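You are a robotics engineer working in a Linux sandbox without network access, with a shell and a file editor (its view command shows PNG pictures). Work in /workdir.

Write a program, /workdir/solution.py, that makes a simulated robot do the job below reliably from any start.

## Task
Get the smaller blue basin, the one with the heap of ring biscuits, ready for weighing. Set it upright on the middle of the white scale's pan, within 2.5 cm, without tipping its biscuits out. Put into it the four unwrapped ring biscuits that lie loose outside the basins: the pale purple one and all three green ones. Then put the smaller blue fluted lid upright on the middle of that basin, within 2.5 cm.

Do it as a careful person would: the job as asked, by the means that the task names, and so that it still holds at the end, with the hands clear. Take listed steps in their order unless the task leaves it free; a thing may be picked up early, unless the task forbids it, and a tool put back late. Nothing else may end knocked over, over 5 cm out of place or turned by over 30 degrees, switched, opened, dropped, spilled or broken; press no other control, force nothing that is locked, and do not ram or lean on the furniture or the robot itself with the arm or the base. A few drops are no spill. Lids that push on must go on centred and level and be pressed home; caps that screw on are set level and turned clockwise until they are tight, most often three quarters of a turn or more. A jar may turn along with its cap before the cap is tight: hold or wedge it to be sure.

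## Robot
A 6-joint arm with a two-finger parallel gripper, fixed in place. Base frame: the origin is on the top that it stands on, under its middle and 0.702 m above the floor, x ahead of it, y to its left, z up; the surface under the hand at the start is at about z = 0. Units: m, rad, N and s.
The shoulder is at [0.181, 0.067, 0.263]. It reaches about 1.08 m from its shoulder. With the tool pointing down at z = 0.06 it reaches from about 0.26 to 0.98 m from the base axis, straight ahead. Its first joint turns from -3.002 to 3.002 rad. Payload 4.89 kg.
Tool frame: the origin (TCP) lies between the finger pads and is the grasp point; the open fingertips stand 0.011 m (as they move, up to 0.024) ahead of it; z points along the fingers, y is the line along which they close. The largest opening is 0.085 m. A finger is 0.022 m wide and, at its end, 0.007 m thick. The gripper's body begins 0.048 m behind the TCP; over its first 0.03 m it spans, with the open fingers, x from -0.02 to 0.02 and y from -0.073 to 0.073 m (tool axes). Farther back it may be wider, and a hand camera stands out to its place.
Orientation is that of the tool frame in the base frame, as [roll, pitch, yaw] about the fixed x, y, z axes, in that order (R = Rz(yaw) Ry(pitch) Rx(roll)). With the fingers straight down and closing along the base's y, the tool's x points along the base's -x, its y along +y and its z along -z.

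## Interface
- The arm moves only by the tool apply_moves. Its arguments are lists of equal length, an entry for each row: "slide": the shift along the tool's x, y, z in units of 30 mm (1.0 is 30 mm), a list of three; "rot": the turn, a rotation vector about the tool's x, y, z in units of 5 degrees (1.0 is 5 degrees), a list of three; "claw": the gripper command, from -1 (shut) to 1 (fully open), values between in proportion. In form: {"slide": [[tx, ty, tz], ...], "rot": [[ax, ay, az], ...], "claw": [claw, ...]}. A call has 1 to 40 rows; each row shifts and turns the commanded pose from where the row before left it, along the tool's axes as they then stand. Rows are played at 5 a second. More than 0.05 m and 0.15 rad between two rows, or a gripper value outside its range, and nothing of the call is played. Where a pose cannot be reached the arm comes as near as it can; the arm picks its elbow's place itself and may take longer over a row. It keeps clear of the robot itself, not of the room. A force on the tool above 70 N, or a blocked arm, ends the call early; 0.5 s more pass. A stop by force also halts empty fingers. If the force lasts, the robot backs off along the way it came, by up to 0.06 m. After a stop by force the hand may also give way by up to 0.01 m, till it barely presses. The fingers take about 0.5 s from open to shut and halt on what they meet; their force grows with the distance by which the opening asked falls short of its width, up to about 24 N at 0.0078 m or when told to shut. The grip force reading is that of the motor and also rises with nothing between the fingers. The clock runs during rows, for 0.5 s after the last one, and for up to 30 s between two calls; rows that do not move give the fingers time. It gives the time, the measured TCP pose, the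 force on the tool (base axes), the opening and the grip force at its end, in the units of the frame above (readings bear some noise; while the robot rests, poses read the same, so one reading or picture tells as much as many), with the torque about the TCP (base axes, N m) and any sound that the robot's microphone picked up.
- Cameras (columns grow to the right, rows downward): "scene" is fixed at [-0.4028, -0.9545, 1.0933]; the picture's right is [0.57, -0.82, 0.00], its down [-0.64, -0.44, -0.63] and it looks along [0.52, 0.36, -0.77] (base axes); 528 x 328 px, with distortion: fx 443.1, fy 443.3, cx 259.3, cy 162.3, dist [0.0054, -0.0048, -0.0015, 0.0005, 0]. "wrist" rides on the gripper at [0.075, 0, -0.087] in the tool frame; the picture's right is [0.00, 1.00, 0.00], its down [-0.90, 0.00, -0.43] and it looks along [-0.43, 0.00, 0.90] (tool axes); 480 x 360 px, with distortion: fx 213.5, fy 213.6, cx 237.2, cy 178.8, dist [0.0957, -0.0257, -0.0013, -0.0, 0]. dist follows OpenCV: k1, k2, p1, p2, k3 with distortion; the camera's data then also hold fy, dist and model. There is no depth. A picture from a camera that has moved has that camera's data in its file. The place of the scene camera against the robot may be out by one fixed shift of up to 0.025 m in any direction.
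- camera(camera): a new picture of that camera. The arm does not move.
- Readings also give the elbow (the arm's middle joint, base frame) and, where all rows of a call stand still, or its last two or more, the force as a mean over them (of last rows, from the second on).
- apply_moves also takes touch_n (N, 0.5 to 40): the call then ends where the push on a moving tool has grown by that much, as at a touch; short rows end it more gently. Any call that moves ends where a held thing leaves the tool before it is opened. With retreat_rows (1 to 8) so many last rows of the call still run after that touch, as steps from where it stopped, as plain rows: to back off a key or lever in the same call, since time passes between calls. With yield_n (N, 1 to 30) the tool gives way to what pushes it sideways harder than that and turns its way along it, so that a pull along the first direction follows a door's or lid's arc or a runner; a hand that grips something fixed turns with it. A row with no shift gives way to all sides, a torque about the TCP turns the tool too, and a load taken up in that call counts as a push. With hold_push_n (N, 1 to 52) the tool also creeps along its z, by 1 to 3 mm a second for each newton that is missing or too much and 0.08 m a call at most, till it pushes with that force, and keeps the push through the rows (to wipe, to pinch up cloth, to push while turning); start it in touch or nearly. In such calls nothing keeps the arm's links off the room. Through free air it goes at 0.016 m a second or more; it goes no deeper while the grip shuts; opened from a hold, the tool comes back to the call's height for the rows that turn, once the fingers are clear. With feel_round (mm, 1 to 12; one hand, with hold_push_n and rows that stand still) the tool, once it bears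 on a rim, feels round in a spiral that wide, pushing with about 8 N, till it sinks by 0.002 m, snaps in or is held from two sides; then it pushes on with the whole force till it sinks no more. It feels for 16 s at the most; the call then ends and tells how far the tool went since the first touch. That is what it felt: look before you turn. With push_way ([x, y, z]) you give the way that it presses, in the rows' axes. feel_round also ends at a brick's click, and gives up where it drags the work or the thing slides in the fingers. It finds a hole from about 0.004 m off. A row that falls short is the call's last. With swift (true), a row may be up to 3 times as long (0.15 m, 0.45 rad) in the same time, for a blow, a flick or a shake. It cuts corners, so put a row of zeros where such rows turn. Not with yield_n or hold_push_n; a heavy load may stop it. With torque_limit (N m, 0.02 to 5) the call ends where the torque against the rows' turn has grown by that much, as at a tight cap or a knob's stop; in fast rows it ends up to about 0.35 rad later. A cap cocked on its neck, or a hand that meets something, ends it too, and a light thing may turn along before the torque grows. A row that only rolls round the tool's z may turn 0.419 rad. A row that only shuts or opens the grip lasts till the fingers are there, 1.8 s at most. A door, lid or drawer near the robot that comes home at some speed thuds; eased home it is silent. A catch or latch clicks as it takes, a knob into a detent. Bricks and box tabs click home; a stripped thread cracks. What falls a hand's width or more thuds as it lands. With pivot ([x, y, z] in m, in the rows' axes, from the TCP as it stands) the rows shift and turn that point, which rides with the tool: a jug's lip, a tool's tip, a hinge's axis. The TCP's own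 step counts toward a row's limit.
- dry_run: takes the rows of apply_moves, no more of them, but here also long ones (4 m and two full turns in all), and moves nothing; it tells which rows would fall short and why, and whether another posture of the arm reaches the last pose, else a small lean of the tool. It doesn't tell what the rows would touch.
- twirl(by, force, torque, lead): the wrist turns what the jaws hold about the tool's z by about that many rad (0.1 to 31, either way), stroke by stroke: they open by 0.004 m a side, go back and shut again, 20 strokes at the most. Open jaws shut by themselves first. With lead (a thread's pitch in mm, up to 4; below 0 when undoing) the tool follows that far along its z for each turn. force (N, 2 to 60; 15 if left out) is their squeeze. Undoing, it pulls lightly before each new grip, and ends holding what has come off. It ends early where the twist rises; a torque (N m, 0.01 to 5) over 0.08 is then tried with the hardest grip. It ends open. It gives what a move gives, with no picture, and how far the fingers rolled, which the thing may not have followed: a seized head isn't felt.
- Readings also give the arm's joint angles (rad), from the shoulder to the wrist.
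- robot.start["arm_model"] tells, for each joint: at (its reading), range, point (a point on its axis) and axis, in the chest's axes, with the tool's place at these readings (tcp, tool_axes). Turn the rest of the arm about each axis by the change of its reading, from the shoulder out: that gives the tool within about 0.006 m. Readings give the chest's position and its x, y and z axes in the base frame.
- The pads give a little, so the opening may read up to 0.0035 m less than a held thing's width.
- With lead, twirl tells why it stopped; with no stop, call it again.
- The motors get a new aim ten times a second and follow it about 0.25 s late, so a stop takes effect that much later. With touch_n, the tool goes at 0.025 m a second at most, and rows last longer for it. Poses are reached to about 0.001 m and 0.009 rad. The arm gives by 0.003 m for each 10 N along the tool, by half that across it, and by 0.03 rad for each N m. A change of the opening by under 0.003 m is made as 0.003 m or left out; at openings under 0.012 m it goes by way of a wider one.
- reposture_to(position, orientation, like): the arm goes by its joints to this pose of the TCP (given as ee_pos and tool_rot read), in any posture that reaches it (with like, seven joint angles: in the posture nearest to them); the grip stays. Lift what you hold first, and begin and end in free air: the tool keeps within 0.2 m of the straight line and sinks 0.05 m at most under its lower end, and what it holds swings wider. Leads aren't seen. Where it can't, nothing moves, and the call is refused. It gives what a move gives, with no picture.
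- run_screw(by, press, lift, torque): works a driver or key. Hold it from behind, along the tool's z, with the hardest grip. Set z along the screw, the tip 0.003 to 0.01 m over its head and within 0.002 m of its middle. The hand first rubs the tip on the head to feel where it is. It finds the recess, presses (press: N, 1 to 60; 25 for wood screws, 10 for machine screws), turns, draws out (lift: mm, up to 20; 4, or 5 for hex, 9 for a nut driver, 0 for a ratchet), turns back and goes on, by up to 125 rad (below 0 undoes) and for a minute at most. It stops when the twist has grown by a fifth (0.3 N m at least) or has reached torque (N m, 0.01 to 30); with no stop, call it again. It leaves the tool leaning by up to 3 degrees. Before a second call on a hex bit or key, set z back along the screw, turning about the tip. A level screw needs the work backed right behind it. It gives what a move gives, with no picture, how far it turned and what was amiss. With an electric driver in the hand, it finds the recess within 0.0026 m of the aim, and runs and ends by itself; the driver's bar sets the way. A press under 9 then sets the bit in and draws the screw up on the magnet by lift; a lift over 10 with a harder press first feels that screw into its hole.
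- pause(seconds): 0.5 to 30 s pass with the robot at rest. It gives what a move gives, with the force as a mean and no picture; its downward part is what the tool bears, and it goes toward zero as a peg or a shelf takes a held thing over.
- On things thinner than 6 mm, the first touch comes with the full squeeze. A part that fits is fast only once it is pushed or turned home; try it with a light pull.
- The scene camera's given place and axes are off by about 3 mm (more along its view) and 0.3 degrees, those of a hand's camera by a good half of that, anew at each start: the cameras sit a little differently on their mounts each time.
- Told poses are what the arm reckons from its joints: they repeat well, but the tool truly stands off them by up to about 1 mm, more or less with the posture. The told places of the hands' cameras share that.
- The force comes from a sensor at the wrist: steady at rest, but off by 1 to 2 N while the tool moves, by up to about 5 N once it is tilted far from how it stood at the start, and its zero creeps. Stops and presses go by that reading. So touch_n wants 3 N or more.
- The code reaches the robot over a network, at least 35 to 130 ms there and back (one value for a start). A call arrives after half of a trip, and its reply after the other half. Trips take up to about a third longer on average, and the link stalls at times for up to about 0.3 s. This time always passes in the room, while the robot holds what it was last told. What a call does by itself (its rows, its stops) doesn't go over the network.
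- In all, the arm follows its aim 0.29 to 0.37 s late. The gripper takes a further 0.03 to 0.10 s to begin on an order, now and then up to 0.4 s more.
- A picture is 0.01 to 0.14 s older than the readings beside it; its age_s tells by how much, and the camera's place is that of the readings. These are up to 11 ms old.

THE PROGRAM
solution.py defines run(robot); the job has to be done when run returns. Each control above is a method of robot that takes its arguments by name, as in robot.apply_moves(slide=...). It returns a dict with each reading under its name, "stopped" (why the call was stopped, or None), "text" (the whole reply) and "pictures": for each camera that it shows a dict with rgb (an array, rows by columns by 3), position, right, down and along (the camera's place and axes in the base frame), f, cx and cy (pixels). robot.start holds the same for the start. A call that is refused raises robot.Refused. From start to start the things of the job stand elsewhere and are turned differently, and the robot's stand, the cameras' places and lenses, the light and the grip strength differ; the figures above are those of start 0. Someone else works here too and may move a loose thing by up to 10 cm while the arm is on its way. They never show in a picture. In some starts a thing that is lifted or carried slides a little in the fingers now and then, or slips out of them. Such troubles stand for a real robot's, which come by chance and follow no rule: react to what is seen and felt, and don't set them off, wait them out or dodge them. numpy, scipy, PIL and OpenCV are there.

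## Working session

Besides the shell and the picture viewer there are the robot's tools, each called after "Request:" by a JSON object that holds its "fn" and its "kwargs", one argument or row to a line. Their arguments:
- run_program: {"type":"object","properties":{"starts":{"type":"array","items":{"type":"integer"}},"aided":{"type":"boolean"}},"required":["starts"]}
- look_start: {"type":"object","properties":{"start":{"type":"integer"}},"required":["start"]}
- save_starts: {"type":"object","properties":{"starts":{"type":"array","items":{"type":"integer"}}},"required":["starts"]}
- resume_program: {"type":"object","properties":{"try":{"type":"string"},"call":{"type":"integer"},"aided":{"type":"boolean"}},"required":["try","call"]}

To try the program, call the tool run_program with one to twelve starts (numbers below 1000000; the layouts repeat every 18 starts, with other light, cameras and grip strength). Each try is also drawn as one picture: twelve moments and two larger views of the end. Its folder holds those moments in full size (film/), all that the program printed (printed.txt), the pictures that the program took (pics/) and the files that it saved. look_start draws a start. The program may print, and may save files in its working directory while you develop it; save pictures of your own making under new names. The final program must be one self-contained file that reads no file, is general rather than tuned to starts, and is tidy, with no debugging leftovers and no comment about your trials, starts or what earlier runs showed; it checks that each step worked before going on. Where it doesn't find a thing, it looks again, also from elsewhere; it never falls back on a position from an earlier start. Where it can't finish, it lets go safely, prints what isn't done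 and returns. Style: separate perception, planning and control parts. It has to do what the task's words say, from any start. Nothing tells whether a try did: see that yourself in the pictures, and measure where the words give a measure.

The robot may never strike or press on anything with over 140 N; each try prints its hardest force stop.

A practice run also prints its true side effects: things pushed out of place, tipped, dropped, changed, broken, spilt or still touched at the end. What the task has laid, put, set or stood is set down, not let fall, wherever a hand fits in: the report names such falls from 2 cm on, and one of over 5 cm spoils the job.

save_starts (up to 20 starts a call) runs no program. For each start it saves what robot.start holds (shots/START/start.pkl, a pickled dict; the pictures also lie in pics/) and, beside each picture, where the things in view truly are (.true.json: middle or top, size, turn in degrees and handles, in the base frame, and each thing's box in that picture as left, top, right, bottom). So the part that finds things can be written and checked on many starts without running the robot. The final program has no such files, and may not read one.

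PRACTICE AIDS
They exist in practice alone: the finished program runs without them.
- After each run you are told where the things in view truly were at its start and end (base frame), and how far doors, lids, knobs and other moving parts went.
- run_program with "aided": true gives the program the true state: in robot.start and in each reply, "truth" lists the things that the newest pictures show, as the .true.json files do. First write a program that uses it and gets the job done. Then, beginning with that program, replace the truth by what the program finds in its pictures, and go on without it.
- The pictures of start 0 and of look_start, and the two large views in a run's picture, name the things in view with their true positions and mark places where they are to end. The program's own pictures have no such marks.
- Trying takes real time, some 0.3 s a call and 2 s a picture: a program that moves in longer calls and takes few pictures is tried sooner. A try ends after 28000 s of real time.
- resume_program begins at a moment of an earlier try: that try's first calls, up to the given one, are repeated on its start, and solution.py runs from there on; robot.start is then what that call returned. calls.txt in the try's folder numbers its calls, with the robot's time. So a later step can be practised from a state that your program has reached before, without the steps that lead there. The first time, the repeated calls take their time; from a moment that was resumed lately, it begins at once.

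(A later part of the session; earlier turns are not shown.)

View /workdir/view/a.png

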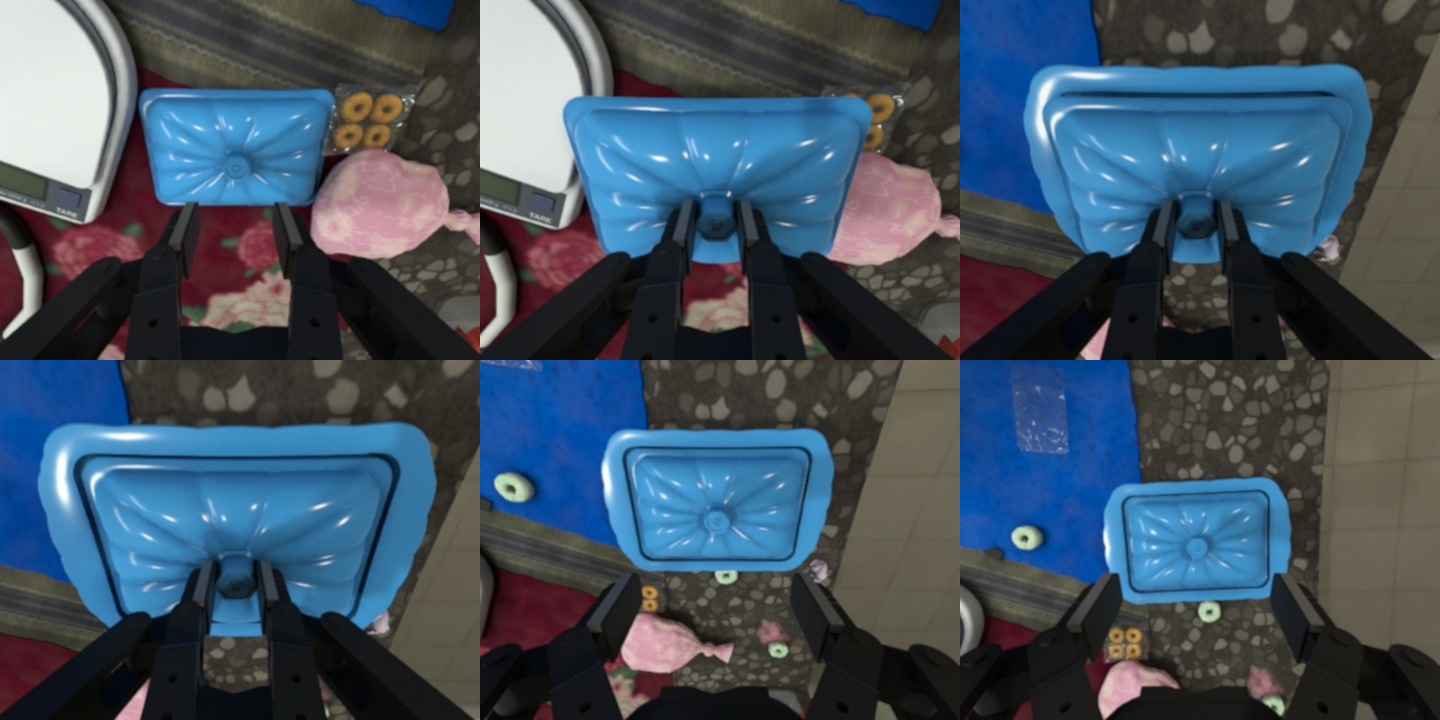

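```bash
cd /workdir && ls . src dev runs view && cat src/a_head.py src/b1_camera.py
```

```text
.:
dev
pics
runs
shots
solution.py
src
start0
view

dev:
base.py
cam.py
kintest.py
masktest.py
roommap.py
stereo.py

runs:
002_start0
003_start0
004_start0
005_start12
005_start15
005_start17
005_start7
006_start0
007_start0

src:
a_head.py
b1_camera.py
c_plan.py
d_control.py

view:
a.png
b.png
scene0.png
scene1.png
scene2.png
"""Set the small basin on the scale, put the four loose ring biscuits into it and lid it.

The file has five parts: geometry and the things' shapes, perception (what the pictures
show), planning (where the hand may go), control (moving the arm) and the job itself.
Lengths are in metres, angles in radians and places in the robot's base frame.
"""
from dataclasses import dataclass

import cv2
import numpy as np
from scipy import ndimage
from scipy.optimize import least_squares
from scipy.spatial import cKDTree
from scipy.spatial.transform import Rotation


class Unfinished(Exception):
    """The job cannot be carried on."""


class Setback(Exception):
    """A step went wrong in a way that a new look and another attempt may mend."""


# ======================================================================================
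# Geometry and the things' shapes
# ======================================================================================

UP = np.array([0.0, 0.0, 1.0])


def norm(vectors):
    return np.linalg.norm(vectors, axis=-1)


def wrapped(angle, period=2 * np.pi):
    """The angle brought into half a period on either side of zero."""
    return (angle + period / 2) % period - period / 2


def heading(angle):
    """Level unit vectors that point along the angles."""
    return np.stack([np.cos(angle), np.sin(angle), np.zeros_like(angle)], axis=-1)


def turn(vector):
    """The matrices of rotation vectors."""
    vector = np.asarray(vector, float)
    return Rotation.from_rotvec(vector.reshape(-1, 3)).as_matrix().reshape(vector.shape + (3,))


@dataclass(frozen=True)
class Frame:
    """A place with axes (the matrix's columns): of a thing's foot, or of the tool."""
    origin: np.ndarray
    axes: np.ndarray

    @classmethod
    def level(cls, origin, yaw):
        return cls(np.array(origin, float), turn(yaw * UP))

    @property
    def yaw(self):
        return np.arctan2(self.axes[1, 0], self.axes[0, 0])

    @property
    def tilt(self):
        return np.arccos(min(1.0, abs(self.axes[2, 2])))

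    def place(self, points):
        """Points of this frame, in the outer frame."""
        return np.asarray(points, float) @ self.axes.T + self.origin

    def local(self, points):
        """Points of the outer frame, in this frame."""
        return (np.asarray(points, float) - self.origin) @ self.axes

    def __matmul__(self, inner):
        return Frame(self.place(inner.origin), self.axes @ inner.axes)

    def inverse(self):
        return Frame(self.local(np.zeros(3)), self.axes.T)

    def shifted(self, by):
        return Frame(self.origin + by, self.axes)

    def backed_off(self, distance):
        """The frame moved against its own z: for the tool, away from its work."""
        return self.shifted(-distance * self.axes[:, 2])


def hand_frame(origin, yaw, pitch=0.0, roll=0.0):
    """The tool pointing down with its x along yaw, then turned about its own y and x."""
    axes = turn(yaw * UP) @ np.diag([1.0, -1.0, -1.0]) @ turn([0, pitch, 0]) @ turn([roll, 0, 0])
    return Frame(np.array(origin, float), axes)


def box_outline(half_x, half_y, corner, spacing=0.005):
    """Points round a rectangle with rounded corners, anticlockwise."""
    arc = np.linspace(0, np.pi / 2, 12)
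    parts = [heading(arc + k * np.pi / 2)[:, :2] * corner
             + np.multiply(signs, (half_x - corner, half_y - corner))
             for k, signs in enumerate([(1, 1), (-1, 1), (-1, -1), (1, -1)])]
    return evenly_spaced(np.vstack(parts), spacing)


def evenly_spaced(corners, spacing=0.005):
    """Points at even steps round a closed polygon."""
    loop = np.vstack([corners, corners[:1]])
    along = np.concatenate([[0], np.cumsum(norm(np.diff(loop, axis=0)))])
    steps = np.linspace(0, along[-1], int(along[-1] / spacing), endpoint=False)
    return np.column_stack([np.interp(steps, along, loop[:, k]) for k in range(2)])


def mirrored(quarter):
    """The closed polygon whose first quarter is given, anticlockwise."""
    half = np.vstack([quarter, np.multiply(quarter, (-1, 1))[::-1]])
    return np.vstack([half, -half])


def at_height(points, z):
    return np.column_stack([points, np.full(len(points), z)])


@dataclass(frozen=True, eq=False)
class Shape:
    """A flat-footed thing in its own frame: origin under its middle, y along its length."""
    name: str
    outline: np.ndarray     # the edge seen from above
    edge_z: float           # the height of that edge
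    shell: np.ndarray       # points all over its surface


BASIN_RIM_Z = 0.068
BASIN_LEDGE_Z = 0.062                   # the lid rests on this step inside the rim
BASIN_FLOOR_Z = 0.003
BASIN_FLOOR = (0.049, 0.073)            # half widths, as are the next two
BASIN_MOUTH = (0.057, 0.086)
BASIN_RECESS = (0.0655, 0.095)
BASIN_WALL_SLOPE = np.radians(8.5)
BASIN_PINCH = np.array([0.0685, 0.0, 0.0605])       # the TCP when a long wall is held
BASIN_PINCH_WIDTH = 0.021
BASIN_OUTLINE = evenly_spaced(mirrored([
    (0.0805, 0.0), (0.0805, 0.083), (0.078, 0.094), (0.071, 0.103), (0.060, 0.109),
    (0.045, 0.116), (0.025, 0.120), (0.005, 0.1215)]))
BASIN = Shape("basin", BASIN_OUTLINE, 0.067, np.vstack(
    [at_height(BASIN_OUTLINE, BASIN_RIM_Z), at_height(box_outline(*BASIN_RECESS, 0.014), BASIN_RIM_Z)]
    + [at_height(box_outline(*np.add(BASIN_FLOOR, np.subtract(BASIN_MOUTH, BASIN_FLOOR) * part), 0.012),
                 BASIN_LEDGE_Z * part) for part in np.linspace(0, 1, 8)]))

LID_KNOB_Z = 0.043                      # the top of the knob
LID_DOME_Z = 0.030                      # the top of the dome round the knob
LID_KNOB_WIDTH = 0.025
LID = Shape("lid", box_outline(0.064, 0.094, 0.012), 0.002, np.vstack(
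    [at_height(box_outline(0.064 * part, 0.094 * part, 0.012 * part), z)
     for part, z in [(1.0, 0.0), (0.88, 0.015), (0.7, 0.025), (0.45, LID_DOME_Z), (0.15, LID_KNOB_Z)]]))

PAN_Z = 0.043                           # the pan's height over the table
PAN_OUTLINE = evenly_spaced(np.vstack([
    heading(np.linspace(0, np.pi, 24))[:, :2] * (0.069, 0.060) + (0.0, 0.015),
    [(-0.069, -0.060), (-0.063, -0.067), (0.063, -0.067), (0.069, -0.060)]]))
PAN = Shape("scale pan", PAN_OUTLINE, 0.0, np.vstack(
    [at_height(box_outline(0.075 * part, 0.102 * part, 0.02 * part) - (0.0, 0.012), 0.0)
     for part in (1.0, 0.75, 0.5, 0.25)]))

RING_RADIUS = 0.018
RING_HEIGHT = 0.015

CAMERA_PLACE = np.array([0.075, 0.0, -0.087])       # in the tool frame
CAMERA_SLANT = np.arcsin(0.43)                      # of its view, toward the fingers
WIDEST_OPENING = 0.085


def fingertip_reach(opening):
    """How far the fingertips stand ahead of the TCP; they swing forward as they shut."""
    return np.sqrt(0.05715 ** 2 - (opening / 2 - 0.0049) ** 2) - 0.032


# ======================================================================================
# Perception
# ======================================================================================

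class Picture:
    """One picture with its camera. For the hand camera, give the fingers' opening too."""

    def __init__(self, data, finger_gap=None):
        self.rgb = np.asarray(data["rgb"])
        self.height, self.width = self.rgb.shape[:2]
        left, _, right = np.linalg.svd(np.column_stack([data["right"], data["down"], data["along"]]))
        self.camera = Frame(np.array(data["position"], float), left @ right)
        self.focal = np.array([data["f"], data.get("fy", data["f"])], float)
        self.centre = np.array([data["cx"], data["cy"]], float)
        self.distortion = np.array(data.get("dist", np.zeros(5)), float)
        self.free = np.ones((self.height, self.width), np.uint8)
        if finger_gap is not None:
            self._hide_gripper(finger_gap)

    def _hide_gripper(self, gap):
        sine, cosine = np.sin(CAMERA_SLANT), np.cos(CAMERA_SLANT)
        mount = Frame(CAMERA_PLACE, np.array([[0, -cosine, -sine], [1, 0, 0], [0, -sine, cosine]]))
        pad, tip = gap / 2, fingertip_reach(gap)
        slices = [(0.011, pad, pad + 0.008, tip), (0.011, pad, pad + 0.010, tip - 0.036),
                  (0.020, pad - 0.003, pad + 0.034, tip - 0.046), (0.020, 0.008, 0.075, -0.062)]
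        corners = [[(sx * x, y, z) for sx in (1, -1) for y in (inner, outer)] for x, inner, outer, z in slices]
        parts = [corners[k] + corners[k + 1] for k in range(3)]
        parts.append([(x, y, z) for x in (0.021, -0.02) for y in (0, 0.03) for z in (-0.046, -0.07)])
        for part in parts:
            for side in (1, -1):
                seen = mount.local(np.multiply(part, (1, side, 1)))
                pixels = self._pixels(seen[:, :2] / seen[:, 2:])
                cv2.fillConvexPoly(self.free, cv2.convexHull(pixels.round().astype(np.int32)), 0)
        self.free = cv2.erode(self.free, np.ones((11, 11), np.uint8))

    def _pixels(self, flat):
        k1, k2, p1, p2, k3 = self.distortion
        x, y = flat[..., 0], flat[..., 1]
        r2 = np.minimum(x * x + y * y, 2.5)
        gain = 1 + r2 * (k1 + r2 * (k2 + r2 * k3))
        bent = np.stack([x * gain + 2 * p1 * x * y + p2 * (r2 + 2 * x * x),
                         y * gain + 2 * p2 * x * y + p1 * (r2 + 2 * y * y)], axis=-1)
        return bent * self.focal + self.centre

    def project(self, points):
        """The pixels of points; those behind the camera land far outside the picture."""
        seen = self.camera.local(points)
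        pixels = self._pixels(seen[..., :2] / np.maximum(seen[..., 2:], 1e-6))
        return np.where(seen[..., 2:] > 0.01, pixels, -1e4).clip(-1e4, 1e4)

    def sample(self, image, pixels):
        """An image of this picture's size, read at an array (rows by columns by 2) of pixels."""
        return cv2.remap(image, pixels.astype(np.float32), None, cv2.INTER_LINEAR)

    def shows(self, points):
        """Which points lie in the picture and not behind the gripper."""
        x, y = np.moveaxis(self.project(points).round().astype(int), -1, 0)
        inside = (x >= 2) & (x < self.width - 2) & (y >= 2) & (y < self.height - 2)
        return inside & (self.free[y.clip(0, self.height - 1), x.clip(0, self.width - 1)] > 0)

    def onto_level(self, points, z):
        """Where the lines of sight through points meet a level plane."""
        rays = points - self.camera.origin
        return self.camera.origin + rays * (z - self.camera.origin[2]) / rays[..., 2:]


def stereo_points(first, second):
    """Surface points seen in two pictures taken side by side, with the noise of their depth."""
    if (second.camera.origin - first.camera.origin) @ first.camera.axes[:, 0] < 0:
        first, second = second, first
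    baseline = second.camera.origin - first.camera.origin
    across = baseline / norm(baseline)
    below = np.cross(first.camera.axes[:, 2], across)
    below /= norm(below)
    focal, span = first.focal[0], 96
    columns, rows = np.meshgrid(np.arange(first.width) - first.width / 2,
                                np.arange(first.height) - first.height / 2)
    rays = (np.stack([columns, rows, np.full_like(rows, focal)], axis=-1) / focal
            @ np.array([across, below, np.cross(across, below)]))
    images, usable = [], []
    for picture in (first, second):
        pixels = picture.project(picture.camera.origin + rays)
        images.append(cv2.copyMakeBorder(picture.sample(picture.rgb, pixels), 0, 0, span, 0, cv2.BORDER_CONSTANT))
        usable.append(cv2.erode(picture.sample(picture.free, pixels), np.ones((7, 7), np.uint8)) > 0)
    matcher = cv2.StereoSGBM_create(0, span, 7, P1=8 * 147, P2=48 * 147, disp12MaxDiff=1, preFilterCap=31,
                                    uniquenessRatio=12, speckleWindowSize=120, speckleRange=1,
                                    mode=cv2.STEREO_SGBM_MODE_HH)
    shift = matcher.compute(*images)[:, span:] / 16
    partner = np.round(np.arange(first.width) - shift).astype(int)
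    good = ((shift > 6) & (shift < span - 3) & usable[0] & (partner >= 0)
            & np.take_along_axis(usable[1], partner.clip(0, first.width - 1), axis=1))
    depth = focal * norm(baseline) / shift[good]
    return first.camera.origin + rays[good] * depth[:, None], 0.25 * depth / shift[good]


class Relief:
    """A grid of the heights of what stands on the table, made from stereo pairs."""
    CELL = 0.005
    REACH = 1.3
    FURNITURE_Z = 0.15      # what is taller than this is taken to stay where it is

    def __init__(self):
        size = int(2 * self.REACH / self.CELL)
        self.heights = np.zeros((size, size))
        self.noise = np.full((size, size), np.inf)

    def _cells(self, points):
        cells = ((np.asarray(points)[..., :2] + self.REACH) / self.CELL).astype(int)
        return tuple(np.moveaxis(cells.clip(0, len(self.heights) - 1), -1, 0))

    def absorb(self, first, second):
        points, noise = stereo_points(first, second)
        keep = (points[:, 2] > -0.04) & (points[:, 2] < 0.4) & (noise < 0.012)
        cells = self._cells(points[keep])
        tops, spread = np.full_like(self.heights, -1), np.zeros_like(self.heights)
        np.maximum.at(tops, cells, points[keep, 2])
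        np.maximum.at(spread, cells, noise[keep])
        seen = tops > -1
        tops[tops < 0.009 + 2.5 * spread] = 0
        tops = np.minimum(tops, ndimage.rank_filter(tops, -4, size=3) + 0.005)
        tops[tops <= 0.005] = 0
        sharper = seen & (spread < 0.7 * self.noise) & (self.heights < self.FURNITURE_Z)
        self.heights = np.where(sharper, tops, np.maximum(self.heights, tops))
        self.noise[seen] = np.minimum(self.noise, spread)[seen]

    def wipe(self, outline, border):
        """Forget what stood within a border round an outline."""
        mask = np.zeros(self.heights.shape, np.uint8)
        hull = cv2.convexHull(np.column_stack(self._cells(outline)[::-1]).astype(np.int32))
        cv2.fillConvexPoly(mask, hull, 1)
        cv2.polylines(mask, [hull], True, 1, 2 * round(border / self.CELL) + 1)
        self.heights[(mask > 0) & (self.heights < self.FURNITURE_Z)] = 0

    def height_at(self, points):
        return self.heights[self._cells(points)]

    def crowding(self, points):
        """For each point, the share of its neighbourhood that is not known to be bare table."""
        around = np.asarray(points)[:, None] + heading(np.arange(8) * np.pi / 4)[:, :2] * 0.03
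        cells = self._cells(around)
        return ((self.heights[cells] > 0) | np.isinf(self.noise[cells])).mean(axis=1)

    def surface_points(self):
        """Points on the tops of the cells and down their free sides."""
        cells = np.argwhere(self.heights > 0)
        tops = self.heights[tuple(cells.T)]
        feet = ndimage.minimum_filter(self.heights, 3)[tuple(cells.T)]
        places = (cells + 0.5) * self.CELL - self.REACH
        return np.vstack([np.column_stack([places, tops - drop])[tops - drop >= feet]
                          for drop in np.arange(0, 0.4, 0.01)])
```

```bash
cd /workdir && cat src/c_plan.py src/d_control.py
```

```text
# ======================================================================================
# Planning
# ======================================================================================

class Kinematics:
    """The arm in the posture that it starts in: elbow up, wrist short of the tool.

    Tool poses are handled as rows of x, y, z, yaw and the two level parts of the lean.
    Their yaw is unwound so that a blend of two rows keeps off the last joint's stops.
    """
    STRETCH_RESERVE = 0.009
    ROLL_RESERVE = 0.2

    def __init__(self, start):
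        model = start["arm_model"]
        points = np.add(model["point"], start["chest position"])
        tcp = np.add(model["tcp"], start["chest position"])
        left, last_axis = np.array(model["axis"][1]), np.array(model["axis"][6])
        self.base = np.array([points[0, 0], points[0, 1], points[1, 2]])
        self.upper_arm = norm(np.cross(points[3] - points[1], left))
        self.forearm = norm(np.cross(points[4] - points[3], left))
        self.forearm_offset = (points[4] - self.base) @ left
        self.wrist_offset = (points[5] - self.base) @ left
        self.wrist_link = norm(np.cross(points[6] - points[5], last_axis))
        self.hand_length = (tcp - points[5]) @ last_axis
        self.roll_limit = model["range"][6][1] - self.ROLL_RESERVE

    def bearing(self, point):
        """The direction of a point from the first joint."""
        return np.arctan2(point[..., 1] - self.base[1], point[..., 0] - self.base[0])

    def swing(self, wrist):
        """The first joint's angle for a place of the wrist."""
        distance = np.maximum(norm((wrist - self.base)[..., :2]), self.wrist_offset)
        return self.bearing(wrist) - np.arcsin(self.wrist_offset / distance)

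    def encode(self, frame):
        fingers = frame.axes[:, 2]
        lean = fingers[:2] / np.sinc(np.arccos(np.clip(-fingers[2], -1, 1)) / np.pi)
        upright = turn([-lean[1], lean[0], 0]) @ frame.axes
        neutral = self.swing(frame.origin - self.hand_length * fingers) + np.pi
        yaw = neutral + wrapped(np.arctan2(upright[1, 0], upright[0, 0]) - neutral)
        return np.array([*frame.origin, yaw, *lean])

    @staticmethod
    def axes(poses):
        lean = np.stack([poses[..., 5], -poses[..., 4], np.zeros_like(poses[..., 4])], axis=-1)
        return turn(lean) @ turn(poses[..., 3:4] * UP) @ np.diag([1.0, -1.0, -1.0])

    def solve(self, poses):
        """For each pose: whether it is in reach, the last joint's angle, and balls round the links."""
        axes = self.axes(poses)
        fingers = axes[..., 2]
        wrist = poses[:, :3] - self.hand_length * fingers
        swing = self.swing(wrist)
        ahead, left = heading(swing), heading(swing + np.pi / 2)
        link = np.cross(fingers, left)
        link /= norm(link)[:, None]
        bend = wrist - self.wrist_link * link
        forearm_end = bend - (self.wrist_offset - self.forearm_offset) * left
        out, up = np.sum((bend - self.base) * ahead, axis=1), bend[:, 2] - self.base[2]
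        span = np.hypot(out, up)
        cosine = (self.upper_arm ** 2 + span ** 2 - self.forearm ** 2) / (2 * self.upper_arm * span)
        rise = (np.arctan2(up, out) + np.arccos(np.clip(cosine, -1, 1)))[:, None]
        elbow = (self.base + self.forearm_offset * left
                 + self.upper_arm * (np.cos(rise) * ahead + np.sin(rise) * UP))
        plain_roll = swing + np.pi - poses[:, 3]
        roll = np.arctan2(np.sum(link * axes[..., 1], axis=1), -np.sum(link * axes[..., 0], axis=1))
        roll = plain_roll + wrapped(roll - plain_roll)
        in_reach = ((span < self.upper_arm + self.forearm - self.STRETCH_RESERVE) & (out > 0.1)
                    & (span > 0.17) & (np.abs(roll) < self.roll_limit))
        centres = [wrist + 0.05 * fingers, wrist, wrist - 0.02 * fingers, (wrist + bend) / 2, bend,
                   bend - 0.02 * link, (bend + forearm_end) / 2, forearm_end - 0.02 * left]
        centres += [forearm_end + part * (elbow - forearm_end) for part in np.linspace(0, 0.75, 6)]
        return in_reach, roll, np.stack(centres, axis=1)


LINK_RADIUS = 0.048


def hand_balls(opening):
    """Balls (x, y, z, radius in the tool frame) that cover the gripper and its camera."""
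    pad, tip = opening / 2, fingertip_reach(opening)
    finger = [(0.007, pad + 0.004, tip - 0.004, 0.0045), (0.006, pad + 0.005, tip - 0.018, 0.006),
              (0.005, pad + 0.010, tip - 0.034, 0.010), (0.006, pad + 0.020, tip - 0.051, 0.013),
              (0.005, 0.042 + pad / 3, tip - 0.070, 0.015), (0.003, 0.055, -0.068, 0.018)]
    balls = [(sx * x, sy * y, z, radius) for x, y, z, radius in finger for sx in (1, -1) for sy in (1, -1)]
    return np.array(balls + [(0, 0, -0.07, 0.025), (0, 0, -0.11, 0.045), (0, 0, -0.15, 0.048),
                             (0.078, 0, -0.097, 0.025), (0.05, 0, -0.125, 0.02), (-0.045, 0, -0.11, 0.03)])


def load_balls(shape, in_hand):
    """Balls (as of hand_balls) that cover a held thing."""
    points = in_hand.place(shape.shell[::3])
    return np.column_stack([points, np.full(len(points), 0.002)])


class Obstacles:
    """What stands on the table, for asking how near a ball comes to it."""

    def __init__(self, relief, extra=()):
        self.relief = relief
        self.tree = cKDTree(np.vstack([relief.surface_points(), [[0.0, 0.0, -1.0]], *extra]))

    def distance(self, points):
        near = self.tree.query(points, distance_upper_bound=0.15)[0].clip(max=0.15)
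        top = self.relief.height_at(points)
        return np.where((top > 0) & (points[..., 2] < top), -near, near)


class Planner:
    """Chooses poses and paths of the hand that are in reach and clear of the room."""
    LINK_MARGIN = 0.015         # kept by the arm's links on top of the hand's margin
    RISES = np.concatenate([np.arange(0, 0.12, 0.01), np.arange(0.12, 0.42, 0.03)])

    def __init__(self, kinematics):
        self.kinematics = kinematics

    def clearance(self, poses, balls, obstacles):
        """The room left round hand and arm at each pose; minus infinity where it is out of reach."""
        in_reach, _, links = self.kinematics.solve(poses)
        hand = poses[:, None, :3] + balls[:, :3] @ self.kinematics.axes(poses).transpose(0, 2, 1)
        room = np.minimum((obstacles.distance(hand) - balls[:, 3]).min(axis=1),
                          obstacles.distance(links).min(axis=1) - LINK_RADIUS - self.LINK_MARGIN)
        return np.where(in_reach, room, -np.inf)

    def rank(self, options, balls, obstacles, margin, least=0.0):
        """Sort options, each a cost and the frames that it passes, and drop the impossible ones."""
        poses = np.array([self.kinematics.encode(frame) for _, frames in options for frame in frames])
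        room = self.clearance(poses, balls, obstacles).reshape(len(options), -1).min(axis=1)
        roll = np.abs(self.kinematics.solve(poses)[1]).reshape(len(options), -1).max(axis=1)
        costs = [cost for cost, _ in options] + 5 * np.clip(1 - room / margin, 0, None) + 0.05 * roll ** 2
        return [options[k][1] for k in np.argsort(costs) if room[k] > least]

    def route(self, start, goal, balls, obstacles, margin, carrying=False):
        """A path of poses that rises just enough to clear what lies between two frames.

        A load is kept over bare table where a modest detour allows it.
        """
        first, last = self.kinematics.encode(start), self.kinematics.encode(goal)
        chord = last - first
        count = int(max(norm(chord[:3]) / 0.02, norm(chord[3:]) / 0.1, 1)) + 1
        parts = np.linspace(0, 1, count + 1)[:, None]
        sideways = np.array([-chord[1], chord[0], 0, 0, 0, 0])
        best = None
        for bow in (0, 0.12, -0.12, 0.24, -0.24, 0.36, -0.36):
            line = first + parts * chord + bow * 4 * parts * (1 - parts) * sideways
            rise = self._rise(line, balls, obstacles, margin)
            if rise is None:
                continue
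            cost = norm(np.diff(line[:, :2], axis=0)).sum() + 2 * rise.mean()
            if carrying:
                cost += 2 * obstacles.relief.crowding(line[:, :2]).mean()
            if best is None or cost < best[0]:
                best = cost, np.vstack([first, line + rise[:, None] * np.eye(6)[2], last])
            if not carrying and not rise.any():
                break
        return None if best is None else best[1]

    def _rise(self, line, balls, obstacles, margin):
        """How far each pose of a line must be raised, evened out to gentle slopes."""
        ends = self.clearance(line[[0, -1]], balls, obstacles).clip(0, margin) - 1e-6
        from_start = np.concatenate([[0], np.cumsum(norm(np.diff(line[:, :3], axis=0)))])
        wanted = np.minimum(margin, np.minimum(ends[0] + from_start, ends[1] + from_start[-1] - from_start))
        need = np.full(len(line), np.nan)
        need[[0, -1]] = 0
        for rise in self.RISES:
            left = np.flatnonzero(np.isnan(need))
            if not len(left):
                break
            room = self.clearance(line[left] + rise * np.eye(6)[2], balls, obstacles)
            need[left[room >= wanted[left]]] = rise
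        if np.isnan(need).any():
            return None
        need = ndimage.maximum_filter1d(need, 3)
        rise = (need - 0.8 * np.abs(from_start[:, None] - from_start)).max(axis=1)
        in_reach = self.kinematics.solve(line + rise[:, None] * np.eye(6)[2])[0]
        return rise if in_reach[1:-1].all() else None

    def view_options(self, target, distance, baseline, yaws=None):
        """Pairs of tool frames, side by side, from which the hand camera sees the target well."""
        above_axis = np.radians(8)
        inward = self.kinematics.bearing(target) + np.pi
        options = []
        for yaw in inward + np.radians([0, 30, -30, 60, -60, 90, -90]) if yaws is None else yaws:
            for slant in np.radians([0, 10, 20, 30, 40, 50]):
                frame = hand_frame(np.zeros(3), yaw, CAMERA_SLANT - above_axis - slant)
                camera = target + distance * (np.sin(slant) * heading(yaw) + np.cos(slant) * UP)
                frame = frame.shifted(camera - frame.place(CAMERA_PLACE))
                step = frame.axes[:, 1] * baseline / 2
                options.append((3 * slant ** 2, [frame.shifted(-step), frame.shifted(step)]))
        return options

    @staticmethod
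    def ring_options(centre, approach):
        """Ways to take a ring by its outside: the hover frame and the gripping frame of each.

        The hand leans only about the line along which it shuts, so the pads stay upright,
        and the lower corner of the fingertips ends just over the table.
        """
        options = []
        for pitch in np.radians([0, 8, -8, 16, -16, 24, -24, 32, -32, 38, -38]):
            sine, cosine = abs(np.sin(pitch)), np.cos(pitch)
            across = min(0.012 * sine, 0.006)
            behind_tip = (RING_HEIGHT / 2 - 0.002 - (0.011 - across) * sine) / cosine
            contact = [np.sign(pitch) * -across, 0, fingertip_reach(2 * RING_RADIUS) - behind_tip]
            for yaw in np.radians(np.arange(0, 360, 15)):
                frame = hand_frame(np.zeros(3), yaw, pitch)
                grip = frame.shifted(centre - frame.place(contact))
                options.append((4 * pitch ** 2, [grip.backed_off(approach), grip.backed_off(approach / 2),
                                                 grip.shifted(0.04 * UP), grip]))
        return options

    @staticmethod
    def basin_grips():
        """The four ways to pinch a long wall, in the basin's frame, the inner pad flat on the wall."""
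        grips = [hand_frame(BASIN_PINCH, way * np.pi / 2, roll=way * BASIN_WALL_SLOPE) for way in (1, -1)]
        return grips + [Frame.level(np.zeros(3), np.pi) @ grip for grip in grips]

    @staticmethod
    def lid_grips():
        """The ways to take the knob, in the lid's frame, each with its cost."""
        place = (LID_DOME_Z + 0.002 + fingertip_reach(LID_KNOB_WIDTH)) * UP
        return [(0.5 * (k % 2), hand_frame(place, k * np.pi / 2)) for k in range(4)]

    @staticmethod
    def basin_berths(pan, lid):
        """Frames for the basin on the pan's middle, each with a cost for overhanging the lid."""
        berths = []
        for yaw in np.radians(np.arange(0, 360, 10)):
            berth = Frame.level(pan.origin, pan.yaw + yaw)
            gap = cKDTree(berth.place(BASIN.shell)[:, :2]).query(lid.place(LID.shell)[:, :2])[0].min()
            inside = np.abs(berth.local(lid.place(LID.shell))[:, :2]) - BASIN.outline.max(axis=0)
            overhang = max(-inside.max(axis=1).min(), -gap)
            berths.append((wrapped(yaw, np.pi) ** 2 + 100 * max(overhang + 0.005, 0), berth))
        return berths

    @staticmethod
    def drop_options(basin, heap, ring_in_hand, approach):
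        """Ways to set a held ring down in the basin; the lower it comes to lie, the better."""
        under_ring = np.vstack([heading(np.arange(8) * np.pi / 4) * 0.012, np.zeros(3)])
        pad = RING_RADIUS + 0.005
        tips = [(x, y, fingertip_reach(2 * RING_RADIUS)) for x in (-0.008, 0.008) for y in (-pad, pad)]
        options = []
        for yaw in basin.yaw + np.array([0, np.pi]):
            for along in np.linspace(-0.045, 0.045, 11):
                lean = np.clip(6 * (abs(along) - 0.02), 0, None) * np.sign(along) * np.cos(yaw - basin.yaw)
                hand = hand_frame(np.zeros(3), yaw, roll=lean)
                ring = hand @ ring_in_hand
                sag = RING_RADIUS * np.sin(ring.tilt) + RING_HEIGHT / 2 * np.cos(ring.tilt)
                lowest = np.vstack([ring.origin + under_ring - sag * UP, hand.place(tips)])
                for across in np.linspace(-0.027, 0.027, 7):
                    shift = (basin.place([across, along, 0]) - ring.origin) * (1, 1, 0)
                    floor = np.maximum(heap.height_at(lowest + shift), basin.origin[2] + BASIN_FLOOR_Z)
                    rest = hand.shifted(shift + UP * (np.max(floor - lowest[:, 2]) + 0.002))
                    height = rest.origin[2] + ring.origin[2] - basin.origin[2]
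                    over = rest.shifted(UP * (basin.origin[2] + approach - rest.origin[2]))
                    options.append((150 * height + 2 * lean ** 2, [over, rest]))
        return options


# ======================================================================================
# Control
# ======================================================================================

class Slipped(Setback):
    """The held thing has left the fingers."""


class Arm:
    """Turns paths of poses into rows of apply_moves, always from the measured pose."""
    SLIDE_UNIT = 0.03
    TURN_UNIT = np.radians(5)
    MOST_ROWS = 40
    STILL = ([0.0, 0.0, 0.0], [0.0, 0.0, 0.0])

    def __init__(self, robot, kinematics):
        self.robot = robot
        self.kinematics = kinematics
        self.reading = robot.start
        self.opening = WIDEST_OPENING

    @property
    def frame(self):
        axes = Rotation.from_euler("xyz", self.reading["tool_rot"]).as_matrix()
        return Frame(np.array(self.reading["ee_pos"], float), axes)

    @property
    def gap(self):
        return self.reading["finger_gap"]

    @property
    def squeeze(self):
        return self.reading["finger_force"]

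    def picture(self, camera="wrist"):
        return Picture(self.robot.camera(camera=camera)["pictures"][camera],
                       self.gap if camera == "wrist" else None)

    def line(self, *frames):
        """The path from where the tool is through the frames."""
        return np.array([self.kinematics.encode(frame) for frame in (self.frame, *frames)])

    def can_follow(self, path):
        """Ask the robot, which also knows its own body, whether the path is in reach."""
        rows = self._rows(path, 0.06, 0.3, ease=False)
        if len(rows) > self.MOST_ROWS:
            rows = self._rows(path, 0.06 * len(rows) / 30, 0.3 * len(rows) / 30, ease=False)
        try:
            return "every row is in reach" in self.robot.dry_run(**self._arguments(rows))["text"]
        except self.robot.Refused:
            return False

    def follow(self, path, step=0.045, turn_step=0.135):
        """Go along a path through free air, and make sure that the tool has arrived."""
        stop = self._play(self._rows(path, step, turn_step, ease=True) + [self.STILL])
        if stop or norm(self.frame.origin - path[-1, :3]) > 0.012:
            raise Setback(f"the arm did not arrive ({stop or 'it fell short'})")

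    def go(self, *frames, step=0.03):
        self.follow(self.line(*frames), step)

    def feel_toward(self, frame, force=4.0, step=0.005):
        """Go slowly toward a frame, up to the first touch; return the distance that was left."""
        self._play(self._rows(self.line(frame), step, 0.05, ease=False), touch_n=force)
        return norm(self.frame.origin - frame.origin)

    def set_fingers(self, opening):
        self.opening = opening
        self._play([self.STILL] * 2, watch_load=False)

    def _rows(self, path, step, turn_step, ease):
        """Cut a path into rows of even length, with a gentler first and last one if wanted."""
        legs = np.diff(path, axis=0)
        effort = np.maximum(norm(legs[:, :3]) / step,
                            (np.abs(legs[:, 3]) + norm(legs[:, 4:])) / turn_step)
        along = np.concatenate([[0], np.cumsum(effort + 1e-9)])
        shares = np.ones(max(1, int(np.ceil(along[-1]))))
        if ease:
            shares = np.concatenate([[0.5], shares, [0.3]])
        marks = np.concatenate([[0], np.cumsum(shares)]) * along[-1] / shares.sum()
        poses = np.column_stack([np.interp(marks, along, column) for column in path.T])
        axes = self.kinematics.axes(poses)
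        slides = np.einsum("nij,ni->nj", axes[:-1], np.diff(poses[:, :3], axis=0))
        turns = Rotation.from_matrix(axes[:-1].transpose(0, 2, 1) @ axes[1:]).as_rotvec()
        return list(zip((slides / self.SLIDE_UNIT).tolist(), (turns / self.TURN_UNIT).tolist()))

    def _arguments(self, rows):
        claw = float(np.clip(2 * self.opening / WIDEST_OPENING - 1, -1, 1))
        return {"slide": [slide for slide, _ in rows], "rot": [rot for _, rot in rows],
                "claw": [claw] * len(rows)}

    def _play(self, rows, watch_load=True, **options):
        """Play rows till they end or the robot stops them; return why it did, or None."""
        for first in range(0, len(rows), self.MOST_ROWS):
            batch = self._arguments(rows[first:first + self.MOST_ROWS])
            self.reading = self.robot.apply_moves(**batch, **options)
            stop = self.reading["stopped"]
            if stop and watch_load and "left the tool" in stop:
                raise Slipped("what was held slipped out of the fingers")
            if stop:
                return stop
        return None
```

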